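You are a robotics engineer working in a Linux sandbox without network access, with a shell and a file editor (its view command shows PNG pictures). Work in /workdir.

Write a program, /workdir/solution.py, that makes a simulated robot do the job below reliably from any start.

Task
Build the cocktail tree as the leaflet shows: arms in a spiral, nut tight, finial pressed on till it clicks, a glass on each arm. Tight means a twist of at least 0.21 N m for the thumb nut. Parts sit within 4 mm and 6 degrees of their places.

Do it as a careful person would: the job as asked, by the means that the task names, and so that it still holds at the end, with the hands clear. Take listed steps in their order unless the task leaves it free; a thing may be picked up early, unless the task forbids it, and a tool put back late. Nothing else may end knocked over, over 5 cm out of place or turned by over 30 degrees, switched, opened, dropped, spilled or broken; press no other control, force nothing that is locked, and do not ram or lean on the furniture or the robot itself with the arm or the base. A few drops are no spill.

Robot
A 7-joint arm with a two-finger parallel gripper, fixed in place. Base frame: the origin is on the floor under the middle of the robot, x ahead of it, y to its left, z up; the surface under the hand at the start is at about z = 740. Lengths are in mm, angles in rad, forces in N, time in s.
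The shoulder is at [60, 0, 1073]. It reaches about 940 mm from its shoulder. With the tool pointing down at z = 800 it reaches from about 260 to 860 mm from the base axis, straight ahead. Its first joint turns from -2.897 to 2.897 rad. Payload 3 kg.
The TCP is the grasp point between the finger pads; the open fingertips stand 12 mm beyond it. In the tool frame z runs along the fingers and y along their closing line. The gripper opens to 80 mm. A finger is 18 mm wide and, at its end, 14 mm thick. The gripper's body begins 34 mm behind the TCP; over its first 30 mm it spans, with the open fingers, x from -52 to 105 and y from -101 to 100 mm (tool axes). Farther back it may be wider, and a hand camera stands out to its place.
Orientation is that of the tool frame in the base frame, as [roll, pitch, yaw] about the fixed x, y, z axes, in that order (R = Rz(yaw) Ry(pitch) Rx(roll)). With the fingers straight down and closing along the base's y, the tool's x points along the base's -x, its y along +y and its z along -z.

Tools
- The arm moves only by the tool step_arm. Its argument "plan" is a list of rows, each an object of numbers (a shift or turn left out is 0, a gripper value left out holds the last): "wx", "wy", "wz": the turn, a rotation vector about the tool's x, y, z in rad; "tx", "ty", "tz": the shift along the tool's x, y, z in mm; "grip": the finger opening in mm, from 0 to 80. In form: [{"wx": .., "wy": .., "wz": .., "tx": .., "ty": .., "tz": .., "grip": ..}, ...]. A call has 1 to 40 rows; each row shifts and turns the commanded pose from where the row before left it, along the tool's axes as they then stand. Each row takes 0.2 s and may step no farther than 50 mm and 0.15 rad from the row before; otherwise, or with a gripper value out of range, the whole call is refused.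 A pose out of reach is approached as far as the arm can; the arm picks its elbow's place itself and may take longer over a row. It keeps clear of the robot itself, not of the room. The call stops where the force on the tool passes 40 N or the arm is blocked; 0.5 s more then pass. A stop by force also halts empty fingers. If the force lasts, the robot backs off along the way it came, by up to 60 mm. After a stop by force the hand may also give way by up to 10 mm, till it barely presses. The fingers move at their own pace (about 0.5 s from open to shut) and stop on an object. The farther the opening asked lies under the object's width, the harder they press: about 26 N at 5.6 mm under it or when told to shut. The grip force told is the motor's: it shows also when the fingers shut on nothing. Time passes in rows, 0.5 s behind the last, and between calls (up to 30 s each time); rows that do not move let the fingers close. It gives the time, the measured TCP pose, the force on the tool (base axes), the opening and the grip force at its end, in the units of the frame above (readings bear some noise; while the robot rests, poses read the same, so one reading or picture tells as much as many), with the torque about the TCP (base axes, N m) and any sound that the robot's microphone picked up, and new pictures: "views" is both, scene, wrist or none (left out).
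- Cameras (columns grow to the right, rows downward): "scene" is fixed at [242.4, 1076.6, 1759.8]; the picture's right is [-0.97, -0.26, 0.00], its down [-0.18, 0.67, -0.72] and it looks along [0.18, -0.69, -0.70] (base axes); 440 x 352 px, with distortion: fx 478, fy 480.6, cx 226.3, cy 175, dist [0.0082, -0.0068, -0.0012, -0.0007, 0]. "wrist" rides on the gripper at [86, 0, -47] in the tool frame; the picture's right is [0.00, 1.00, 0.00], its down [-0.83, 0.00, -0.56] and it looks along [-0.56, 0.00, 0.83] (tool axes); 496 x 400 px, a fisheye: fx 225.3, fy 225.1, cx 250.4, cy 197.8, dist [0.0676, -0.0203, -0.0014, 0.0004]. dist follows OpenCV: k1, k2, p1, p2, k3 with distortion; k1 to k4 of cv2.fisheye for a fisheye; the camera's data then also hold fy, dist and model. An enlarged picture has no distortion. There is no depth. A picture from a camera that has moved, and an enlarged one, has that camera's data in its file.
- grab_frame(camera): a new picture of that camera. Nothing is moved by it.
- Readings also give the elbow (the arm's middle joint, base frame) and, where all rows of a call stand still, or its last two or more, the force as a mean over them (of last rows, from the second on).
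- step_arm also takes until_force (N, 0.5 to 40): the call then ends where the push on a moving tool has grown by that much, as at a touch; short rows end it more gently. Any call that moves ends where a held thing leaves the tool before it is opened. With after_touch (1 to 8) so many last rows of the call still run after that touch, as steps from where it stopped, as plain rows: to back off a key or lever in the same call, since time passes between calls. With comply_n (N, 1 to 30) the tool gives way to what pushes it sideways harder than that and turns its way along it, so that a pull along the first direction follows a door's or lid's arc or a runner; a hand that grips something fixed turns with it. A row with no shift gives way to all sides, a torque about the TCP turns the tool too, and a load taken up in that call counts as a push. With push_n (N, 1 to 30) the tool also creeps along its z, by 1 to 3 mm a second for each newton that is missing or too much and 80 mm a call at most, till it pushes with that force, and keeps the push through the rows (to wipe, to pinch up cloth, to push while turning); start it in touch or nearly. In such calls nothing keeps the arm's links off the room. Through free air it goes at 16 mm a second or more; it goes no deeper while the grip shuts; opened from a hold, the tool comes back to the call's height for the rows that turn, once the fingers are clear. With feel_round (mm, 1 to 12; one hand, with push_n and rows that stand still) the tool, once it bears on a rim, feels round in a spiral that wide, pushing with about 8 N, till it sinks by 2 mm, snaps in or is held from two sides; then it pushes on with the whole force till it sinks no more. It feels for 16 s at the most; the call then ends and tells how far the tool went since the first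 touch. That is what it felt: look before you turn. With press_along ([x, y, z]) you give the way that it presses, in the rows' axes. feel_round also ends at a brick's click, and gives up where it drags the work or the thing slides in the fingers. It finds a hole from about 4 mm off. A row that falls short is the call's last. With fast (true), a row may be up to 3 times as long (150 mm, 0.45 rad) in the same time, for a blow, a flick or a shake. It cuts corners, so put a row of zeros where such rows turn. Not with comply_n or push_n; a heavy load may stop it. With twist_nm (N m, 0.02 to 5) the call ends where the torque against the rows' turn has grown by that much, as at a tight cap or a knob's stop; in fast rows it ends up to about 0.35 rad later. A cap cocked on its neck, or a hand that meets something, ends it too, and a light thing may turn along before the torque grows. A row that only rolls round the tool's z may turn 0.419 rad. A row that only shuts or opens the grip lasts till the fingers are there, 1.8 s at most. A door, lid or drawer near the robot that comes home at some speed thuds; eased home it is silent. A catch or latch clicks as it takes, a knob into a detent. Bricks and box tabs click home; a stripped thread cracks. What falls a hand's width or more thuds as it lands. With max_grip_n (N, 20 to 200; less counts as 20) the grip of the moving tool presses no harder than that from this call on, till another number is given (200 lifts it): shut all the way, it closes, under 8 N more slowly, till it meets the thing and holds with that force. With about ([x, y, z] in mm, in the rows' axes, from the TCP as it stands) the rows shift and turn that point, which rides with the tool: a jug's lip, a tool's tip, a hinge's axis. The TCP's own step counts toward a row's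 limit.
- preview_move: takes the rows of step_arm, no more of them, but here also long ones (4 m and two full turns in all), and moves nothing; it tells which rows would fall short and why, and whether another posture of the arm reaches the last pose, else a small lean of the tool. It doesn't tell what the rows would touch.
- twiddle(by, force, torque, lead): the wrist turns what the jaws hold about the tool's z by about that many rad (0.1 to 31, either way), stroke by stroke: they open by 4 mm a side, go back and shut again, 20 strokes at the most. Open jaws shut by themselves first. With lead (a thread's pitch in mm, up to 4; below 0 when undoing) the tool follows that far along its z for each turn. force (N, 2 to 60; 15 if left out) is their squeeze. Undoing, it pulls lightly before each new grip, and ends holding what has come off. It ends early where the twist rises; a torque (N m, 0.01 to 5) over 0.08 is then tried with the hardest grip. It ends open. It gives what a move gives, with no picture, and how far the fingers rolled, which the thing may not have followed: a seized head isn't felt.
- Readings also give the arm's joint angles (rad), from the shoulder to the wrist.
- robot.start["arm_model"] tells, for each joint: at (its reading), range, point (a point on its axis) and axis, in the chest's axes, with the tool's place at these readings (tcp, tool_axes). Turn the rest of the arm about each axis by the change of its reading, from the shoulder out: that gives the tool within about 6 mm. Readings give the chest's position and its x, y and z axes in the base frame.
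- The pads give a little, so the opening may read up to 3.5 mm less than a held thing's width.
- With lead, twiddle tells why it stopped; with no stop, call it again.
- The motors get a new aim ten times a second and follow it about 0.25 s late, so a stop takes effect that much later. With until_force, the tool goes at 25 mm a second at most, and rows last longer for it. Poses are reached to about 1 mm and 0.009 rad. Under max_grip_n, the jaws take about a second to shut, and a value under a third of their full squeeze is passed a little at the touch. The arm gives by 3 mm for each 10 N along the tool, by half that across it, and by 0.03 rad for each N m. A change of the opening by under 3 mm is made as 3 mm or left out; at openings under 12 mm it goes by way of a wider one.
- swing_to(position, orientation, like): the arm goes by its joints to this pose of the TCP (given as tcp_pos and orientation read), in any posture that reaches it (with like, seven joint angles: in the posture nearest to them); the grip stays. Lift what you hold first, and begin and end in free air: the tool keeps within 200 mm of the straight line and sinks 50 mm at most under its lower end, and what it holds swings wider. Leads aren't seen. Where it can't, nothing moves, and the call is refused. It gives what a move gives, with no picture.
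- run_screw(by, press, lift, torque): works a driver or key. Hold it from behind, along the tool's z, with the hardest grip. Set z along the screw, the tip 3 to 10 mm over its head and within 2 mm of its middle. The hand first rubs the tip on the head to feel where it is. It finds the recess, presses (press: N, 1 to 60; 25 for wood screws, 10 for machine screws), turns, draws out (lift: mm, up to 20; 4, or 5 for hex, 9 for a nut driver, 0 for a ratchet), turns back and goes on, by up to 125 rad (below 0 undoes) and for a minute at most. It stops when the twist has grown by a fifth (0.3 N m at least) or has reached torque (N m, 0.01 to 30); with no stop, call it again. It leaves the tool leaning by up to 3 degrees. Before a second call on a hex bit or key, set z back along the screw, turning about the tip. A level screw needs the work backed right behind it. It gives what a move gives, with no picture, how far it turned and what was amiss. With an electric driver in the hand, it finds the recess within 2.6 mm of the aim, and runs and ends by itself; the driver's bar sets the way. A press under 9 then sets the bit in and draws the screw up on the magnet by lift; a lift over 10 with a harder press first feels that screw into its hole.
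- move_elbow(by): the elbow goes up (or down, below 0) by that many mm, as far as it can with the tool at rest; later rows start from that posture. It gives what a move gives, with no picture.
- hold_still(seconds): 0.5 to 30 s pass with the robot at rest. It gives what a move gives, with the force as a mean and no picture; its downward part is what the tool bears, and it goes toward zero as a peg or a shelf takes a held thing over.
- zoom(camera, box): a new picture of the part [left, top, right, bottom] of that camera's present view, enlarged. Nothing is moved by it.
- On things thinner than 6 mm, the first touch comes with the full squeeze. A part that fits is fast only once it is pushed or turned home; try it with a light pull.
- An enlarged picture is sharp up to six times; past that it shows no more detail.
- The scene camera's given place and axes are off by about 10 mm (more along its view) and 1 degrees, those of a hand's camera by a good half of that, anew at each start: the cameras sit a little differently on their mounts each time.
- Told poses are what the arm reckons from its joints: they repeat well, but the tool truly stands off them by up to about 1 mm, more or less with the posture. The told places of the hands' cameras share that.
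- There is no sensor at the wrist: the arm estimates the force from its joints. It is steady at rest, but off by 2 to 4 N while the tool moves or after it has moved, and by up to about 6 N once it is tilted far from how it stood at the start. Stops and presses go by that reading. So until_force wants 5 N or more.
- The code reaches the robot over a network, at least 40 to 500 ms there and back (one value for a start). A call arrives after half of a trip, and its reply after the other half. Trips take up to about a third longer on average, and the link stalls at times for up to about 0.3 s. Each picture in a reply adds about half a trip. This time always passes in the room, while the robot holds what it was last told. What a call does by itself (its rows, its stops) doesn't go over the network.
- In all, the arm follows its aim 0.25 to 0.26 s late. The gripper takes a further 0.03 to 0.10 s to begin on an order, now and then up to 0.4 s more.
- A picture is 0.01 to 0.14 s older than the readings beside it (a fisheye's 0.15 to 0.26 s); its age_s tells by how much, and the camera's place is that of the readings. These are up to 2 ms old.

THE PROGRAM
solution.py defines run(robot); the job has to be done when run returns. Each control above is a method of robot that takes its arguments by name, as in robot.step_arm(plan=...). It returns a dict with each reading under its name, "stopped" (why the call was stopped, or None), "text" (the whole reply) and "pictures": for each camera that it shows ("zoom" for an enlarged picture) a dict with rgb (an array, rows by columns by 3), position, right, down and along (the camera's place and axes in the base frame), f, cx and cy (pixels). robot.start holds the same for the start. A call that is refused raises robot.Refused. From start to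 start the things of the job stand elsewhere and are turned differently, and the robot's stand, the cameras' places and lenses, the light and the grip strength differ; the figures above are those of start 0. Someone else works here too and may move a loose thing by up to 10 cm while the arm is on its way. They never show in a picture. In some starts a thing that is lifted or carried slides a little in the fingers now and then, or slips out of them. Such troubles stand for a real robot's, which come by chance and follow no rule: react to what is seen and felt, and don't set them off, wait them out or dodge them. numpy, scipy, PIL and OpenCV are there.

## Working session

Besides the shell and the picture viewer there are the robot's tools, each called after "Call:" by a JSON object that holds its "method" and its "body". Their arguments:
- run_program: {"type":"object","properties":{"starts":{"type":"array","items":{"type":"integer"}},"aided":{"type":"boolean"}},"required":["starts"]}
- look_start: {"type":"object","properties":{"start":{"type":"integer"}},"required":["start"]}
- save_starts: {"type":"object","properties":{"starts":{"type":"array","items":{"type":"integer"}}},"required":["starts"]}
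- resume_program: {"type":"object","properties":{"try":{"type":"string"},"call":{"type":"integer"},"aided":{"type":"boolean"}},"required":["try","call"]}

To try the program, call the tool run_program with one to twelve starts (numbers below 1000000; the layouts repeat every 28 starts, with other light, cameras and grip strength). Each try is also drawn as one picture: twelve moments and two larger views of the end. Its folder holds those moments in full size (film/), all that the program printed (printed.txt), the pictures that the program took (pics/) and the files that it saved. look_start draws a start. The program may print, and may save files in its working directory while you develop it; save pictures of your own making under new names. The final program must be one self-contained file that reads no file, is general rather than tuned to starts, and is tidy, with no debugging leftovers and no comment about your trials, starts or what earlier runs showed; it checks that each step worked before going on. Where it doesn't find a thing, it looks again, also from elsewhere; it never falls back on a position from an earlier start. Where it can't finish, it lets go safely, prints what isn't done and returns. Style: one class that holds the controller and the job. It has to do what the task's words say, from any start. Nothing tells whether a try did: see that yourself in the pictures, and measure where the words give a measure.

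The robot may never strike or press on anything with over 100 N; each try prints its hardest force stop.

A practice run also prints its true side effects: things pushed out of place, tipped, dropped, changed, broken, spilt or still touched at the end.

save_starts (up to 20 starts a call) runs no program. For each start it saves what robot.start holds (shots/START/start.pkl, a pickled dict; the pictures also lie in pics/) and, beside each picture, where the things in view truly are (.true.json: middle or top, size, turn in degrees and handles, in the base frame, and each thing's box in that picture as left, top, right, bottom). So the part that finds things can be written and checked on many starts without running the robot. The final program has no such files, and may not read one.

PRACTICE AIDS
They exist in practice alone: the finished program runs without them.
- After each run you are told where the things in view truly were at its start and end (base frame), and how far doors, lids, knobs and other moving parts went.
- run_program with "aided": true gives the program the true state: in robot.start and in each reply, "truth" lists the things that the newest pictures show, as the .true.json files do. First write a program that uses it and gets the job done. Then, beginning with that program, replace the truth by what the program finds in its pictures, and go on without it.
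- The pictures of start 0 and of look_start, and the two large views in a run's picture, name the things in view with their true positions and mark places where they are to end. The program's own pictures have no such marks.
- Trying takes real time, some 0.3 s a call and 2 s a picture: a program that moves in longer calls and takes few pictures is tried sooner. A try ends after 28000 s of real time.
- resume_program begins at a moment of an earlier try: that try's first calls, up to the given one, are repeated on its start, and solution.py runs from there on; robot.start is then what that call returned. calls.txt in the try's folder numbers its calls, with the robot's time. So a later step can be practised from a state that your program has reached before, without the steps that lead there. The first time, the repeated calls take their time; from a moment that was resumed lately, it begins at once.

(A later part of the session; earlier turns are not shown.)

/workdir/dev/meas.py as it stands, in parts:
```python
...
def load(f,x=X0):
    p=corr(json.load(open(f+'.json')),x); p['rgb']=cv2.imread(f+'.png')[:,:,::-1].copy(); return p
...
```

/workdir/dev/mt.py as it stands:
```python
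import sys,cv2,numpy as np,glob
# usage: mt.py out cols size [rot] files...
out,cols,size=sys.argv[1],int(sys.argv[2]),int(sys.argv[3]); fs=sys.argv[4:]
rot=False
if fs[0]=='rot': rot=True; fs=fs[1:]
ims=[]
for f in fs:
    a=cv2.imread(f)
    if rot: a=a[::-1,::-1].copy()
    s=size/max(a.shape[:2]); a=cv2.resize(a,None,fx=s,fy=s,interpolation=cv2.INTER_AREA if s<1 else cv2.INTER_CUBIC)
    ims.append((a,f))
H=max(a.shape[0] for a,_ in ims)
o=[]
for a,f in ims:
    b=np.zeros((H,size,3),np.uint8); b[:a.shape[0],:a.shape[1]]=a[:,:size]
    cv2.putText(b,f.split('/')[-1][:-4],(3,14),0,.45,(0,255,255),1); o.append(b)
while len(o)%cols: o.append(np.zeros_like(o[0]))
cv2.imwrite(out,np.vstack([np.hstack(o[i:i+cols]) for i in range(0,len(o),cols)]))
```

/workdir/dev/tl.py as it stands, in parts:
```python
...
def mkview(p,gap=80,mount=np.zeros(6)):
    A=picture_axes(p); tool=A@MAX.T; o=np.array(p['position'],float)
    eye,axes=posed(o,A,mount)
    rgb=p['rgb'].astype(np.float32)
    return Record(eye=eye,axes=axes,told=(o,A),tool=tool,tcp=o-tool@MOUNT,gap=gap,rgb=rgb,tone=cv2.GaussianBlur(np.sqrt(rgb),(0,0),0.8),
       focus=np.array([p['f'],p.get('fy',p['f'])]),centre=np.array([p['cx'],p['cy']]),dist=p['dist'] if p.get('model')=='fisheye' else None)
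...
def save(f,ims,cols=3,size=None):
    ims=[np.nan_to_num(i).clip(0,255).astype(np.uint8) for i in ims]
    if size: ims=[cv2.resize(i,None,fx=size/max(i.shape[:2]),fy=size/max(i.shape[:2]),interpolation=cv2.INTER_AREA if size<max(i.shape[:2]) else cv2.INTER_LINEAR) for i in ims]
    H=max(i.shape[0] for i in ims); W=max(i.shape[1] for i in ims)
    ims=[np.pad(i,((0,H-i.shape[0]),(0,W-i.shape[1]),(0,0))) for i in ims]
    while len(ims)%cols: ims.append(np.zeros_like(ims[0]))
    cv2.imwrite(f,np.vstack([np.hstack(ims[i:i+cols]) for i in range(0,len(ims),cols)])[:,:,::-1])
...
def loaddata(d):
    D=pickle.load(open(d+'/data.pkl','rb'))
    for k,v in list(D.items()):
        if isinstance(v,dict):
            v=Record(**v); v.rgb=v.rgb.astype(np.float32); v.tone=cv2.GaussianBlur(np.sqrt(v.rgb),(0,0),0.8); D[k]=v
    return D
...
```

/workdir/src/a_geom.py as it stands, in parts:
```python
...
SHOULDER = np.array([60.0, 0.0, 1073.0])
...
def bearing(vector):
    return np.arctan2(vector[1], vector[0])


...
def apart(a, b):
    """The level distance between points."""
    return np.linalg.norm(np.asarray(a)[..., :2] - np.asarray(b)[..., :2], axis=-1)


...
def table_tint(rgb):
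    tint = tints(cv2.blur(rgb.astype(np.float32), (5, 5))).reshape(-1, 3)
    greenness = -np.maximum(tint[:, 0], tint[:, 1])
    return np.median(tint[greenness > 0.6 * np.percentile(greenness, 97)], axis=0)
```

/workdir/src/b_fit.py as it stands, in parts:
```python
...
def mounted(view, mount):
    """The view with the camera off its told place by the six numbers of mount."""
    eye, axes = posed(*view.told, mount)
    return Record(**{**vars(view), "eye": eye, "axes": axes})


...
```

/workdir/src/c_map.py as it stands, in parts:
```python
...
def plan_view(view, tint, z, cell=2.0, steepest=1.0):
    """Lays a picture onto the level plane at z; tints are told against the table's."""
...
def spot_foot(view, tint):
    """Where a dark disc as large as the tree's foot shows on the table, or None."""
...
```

View /workdir/v/m.png

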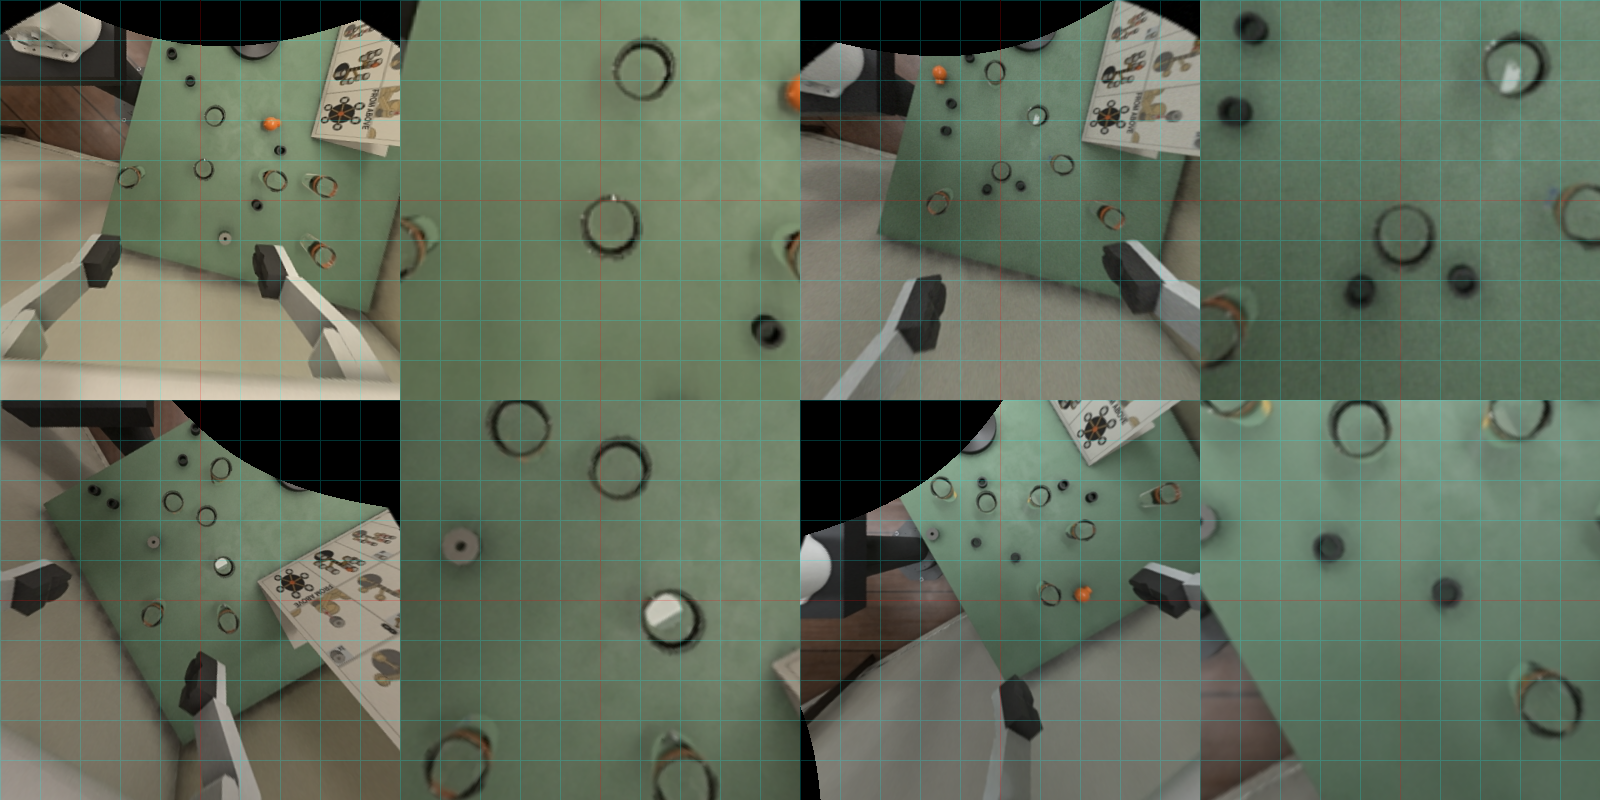

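View /workdir/v/m2.png

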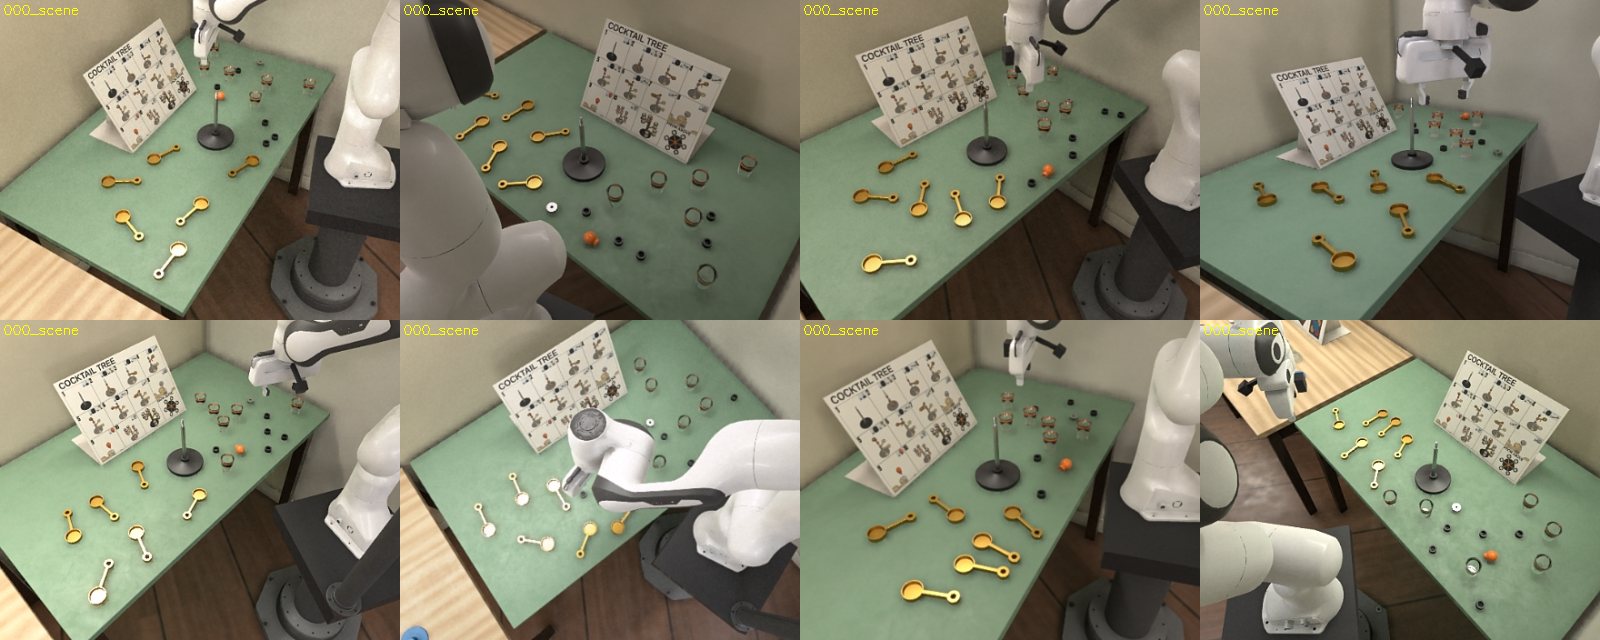

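```bash
cd /workdir && cat >> dev/tl.py <<'EOF'
def truth(s):
    T={}
    for f in glob.glob(f'/workdir/shots/{s}/pics/*.true.json'):
        for t in json.load(open(f))['things']: T[tuple(t['centre'])]=t
    return list(T.values())
EOF
cat > t.py <<'EOF'
exec(open('dev/tl.py').read())
for s in range(20):
    p=pickle.load(open(f'shots/{s}/start.pkl','rb')); w=p['pictures']['wrist']; v=mkview(w); f=spot_foot(v,table_tint(w['rgb']))
    T=truth(s); o=[]
    for n in('arm','spacer','glass'):
        P=np.array([t['centre'] for t in T if n in t['name']])
        o.append(f"{n} {len(P)} pole {apart(P,f).min():.0f} far {apart(P,SHOULDER).max():.0f}")
    print(s,f[:2].round(),np.degrees(bearing(f-SHOULDER)).round(),o,np.round(p['tcp_pos']))
C=pickle.load(open('dev/cal.pkl','rb'))
ims=[]
for s in (0,17,9):
    D=loaddata(f'runs/010_start{s}'); m,f=C[s]
    for k in('sur0','sur3'):
        v=mounted(D[k],m); P=plan_view(v,D['tint'],754,2.0,.95)
        c=lambda a: a
        ims.append(np.dstack([128+P.red*120,128+P.light*80,128+P.blue*160]))
        ims.append(np.dstack([P.green*255,P.green*255,P.seen*255]))
save('v/m.png',ims,4,400)
EOF
python3 t.py
```

```text
0 [508. -31.] -4.0 ['arm 6 pole 176 far 733', 'spacer 5 pole 177 far 639', 'glass 5 pole 227 far 793'] [ 545.  -66. 1052.]
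1 [422. 348.] 44.0 ['arm 6 pole 167 far 869', 'spacer 5 pole 156 far 497', 'glass 5 pole 239 far 788'] [ 361.  324. 1092.]
2 [542.  84.] 10.0 ['arm 6 pole 163 far 833', 'spacer 5 pole 169 far 556', 'glass 5 pole 233 far 747'] [ 396.  395. 1011.]
3 [ 528. -285.] -31.0 ['arm 6 pole 185 far 841', 'spacer 5 pole 194 far 403', 'glass 5 pole 188 far 702'] [ 450. -224. 1029.]
4 [423. 347.] 44.0 ['arm 6 pole 191 far 797', 'spacer 5 pole 130 far 542', 'glass 5 pole 207 far 740'] [  78.  369. 1019.]
5 [426. 434.] 50.0 ['arm 6 pole 170 far 867', 'spacer 5 pole 119 far 515', 'glass 5 pole 141 far 719'] [ 355.  160. 1042.]
6 [476.   8.] 1.0 ['arm 6 pole 207 far 793', 'spacer 4 pole 169 far 524', 'glass 6 pole 150 far 674'] [ 461.  151. 1035.]
7 [475.  19.] 3.0 ['arm 6 pole 179 far 670', 'spacer 5 pole 145 far 531', 'glass 5 pole 211 far 500'] [ 431. -144.  990.]
8 [461. 353.] 41.0 ['arm 6 pole 174 far 736', 'spacer 5 pole 211 far 642', 'glass 5 pole 147 far 721'] [  82.  413. 1096.]
9 [502.  48.] 6.0 ['arm 6 pole 183 far 833', 'spacer 5 pole 142 far 647', 'glass 5 pole 177 far 686'] [ 370.  314. 1033.]
10 [369. 435.] 55.0 ['arm 6 pole 158 far 797', 'spacer 5 pole 137 far 441', 'glass 5 pole 151 far 568'] [  38.  538. 1094.]
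11 [434. 387.] 46.0 ['arm 6 pole 179 far 856', 'spacer 5 pole 125 far 622', 'glass 5 pole 246 far 715'] [ 399.  392. 1045.]
12 [ 442. -332.] -41.0 ['arm 6 pole 149 far 784', 'spacer 5 pole 172 far 623', 'glass 5 pole 223 far 657'] [ 310. -373. 1082.]
13 [474.   9.] 1.0 ['arm 6 pole 214 far 773', 'spacer 5 pole 182 far 598', 'glass 5 pole 172 far 576'] [ 541.  -64. 1060.]
14 [584. -28.] -3.0 ['arm 6 pole 142 far 849', 'spacer 5 pole 199 far 753', 'glass 5 pole 190 far 611'] [ 423.  268. 1046.]
15 [467. 344.] 40.0 ['arm 6 pole 184 far 749', 'spacer 5 pole 162 far 463', 'glass 5 pole 158 far 732'] [ 182.  507. 1056.]
16 [376. 388.] 51.0 ['arm 6 pole 175 far 815', 'spacer 5 pole 120 far 607', 'glass 5 pole 146 far 602'] [ 387.  214. 1063.]
17 [476. 344.] 40.0 ['arm 6 pole 171 far 879', 'spacer 5 pole 141 far 735', 'glass 5 pole 173 far 676'] [ 193.  423. 1010.]
18 [587. -20.] -2.0 ['arm 6 pole 180 far 787', 'spacer 5 pole 198 far 525', 'glass 5 pole 200 far 686'] [ 489.  -20. 1031.]
19 [508.  48.] 6.0 ['arm 6 pole 188 far 804', 'spacer 5 pole 138 far 596', 'glass 5 pole 212 far 646'] [ 476.   14. 1032.]
```

View /workdir/v/m.png

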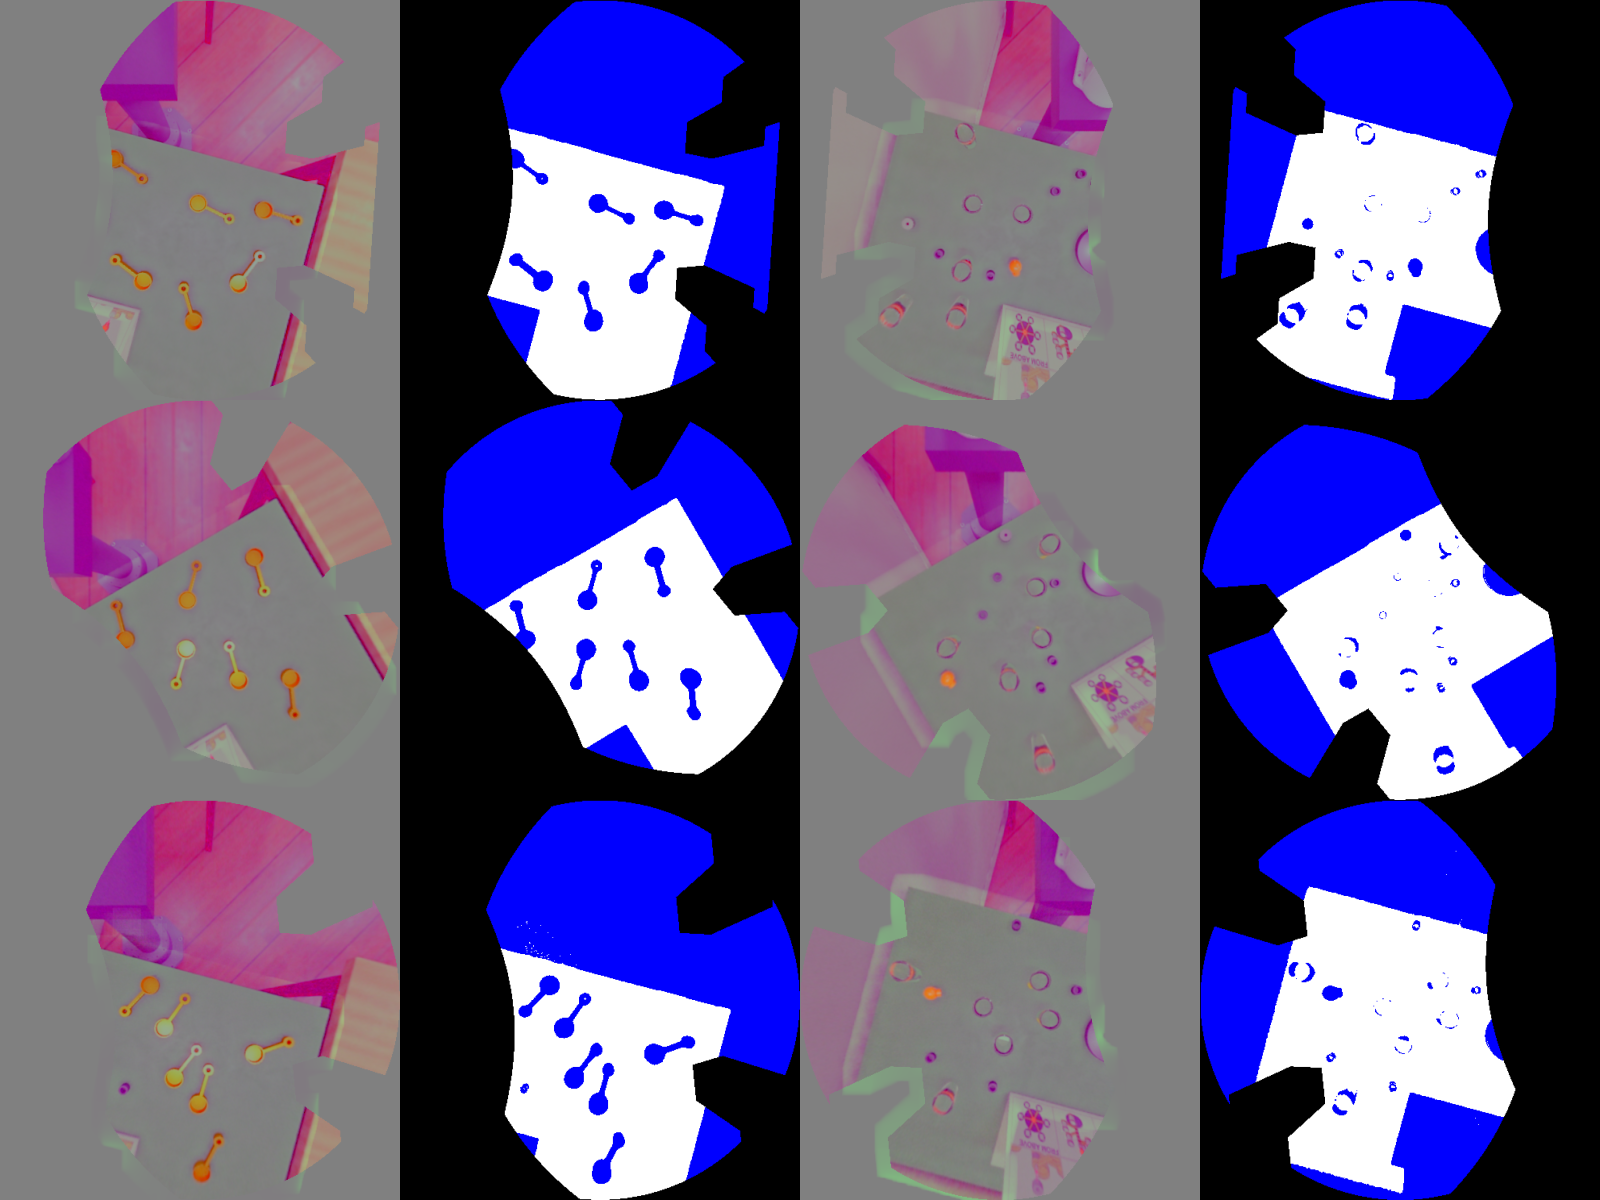

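```bash
cd /workdir && ls pics start0/pics runs/003_start0/pics runs/004_start0/pics | tr '\n' ' '; python3 dev/mt.py v/m.png 2 700 start0/pics/000_scene.png start0/pics/000_wrist.png
```

```text
pics:  runs/003_start0/pics: 000_scene.json 000_scene.png 000_wrist.json 000_wrist.png 001_zoom.json 001_zoom.png 002_zoom.json 002_zoom.png 003_zoom.json 003_zoom.png 004_zoom.json 004_zoom.png 005_zoom.json 005_zoom.png  runs/004_start0/pics: 000_scene.json 000_scene.png 000_wrist.json 000_wrist.png 002_wrist.json 002_wrist.png 003_zoom.json 003_zoom.png 004_zoom.json 004_zoom.png 005_zoom.json 005_zoom.png 006_zoom.json 006_zoom.png 008_zoom.json 008_zoom.png 009_zoom.json 009_zoom.png 010_zoom.json 010_zoom.png 011_zoom.json 011_zoom.png 012_zoom.json 012_zoom.png 013_zoom.json 013_zoom.png 014_zoom.json 014_zoom.png 016_zoom.json 016_zoom.png  start0/pics: 000_scene.json 000_scene.png 000_wrist.json 000_wrist.png 
```

View /workdir/v/m.png

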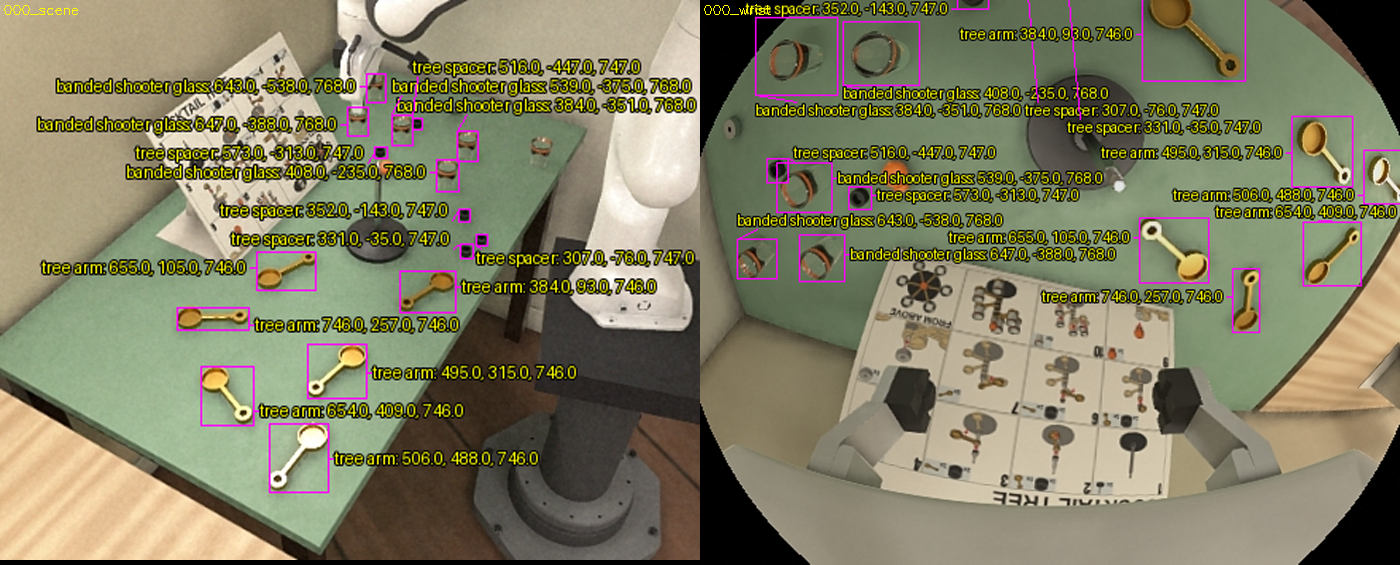

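```bash
cd /workdir && python3 dev/mt.py v/m.png 4 400 rot runs/004_start0/pics/{003,004,005,006,008,009,010,011,012,013,014,016}_zoom.png
```

```text
(no output)
```

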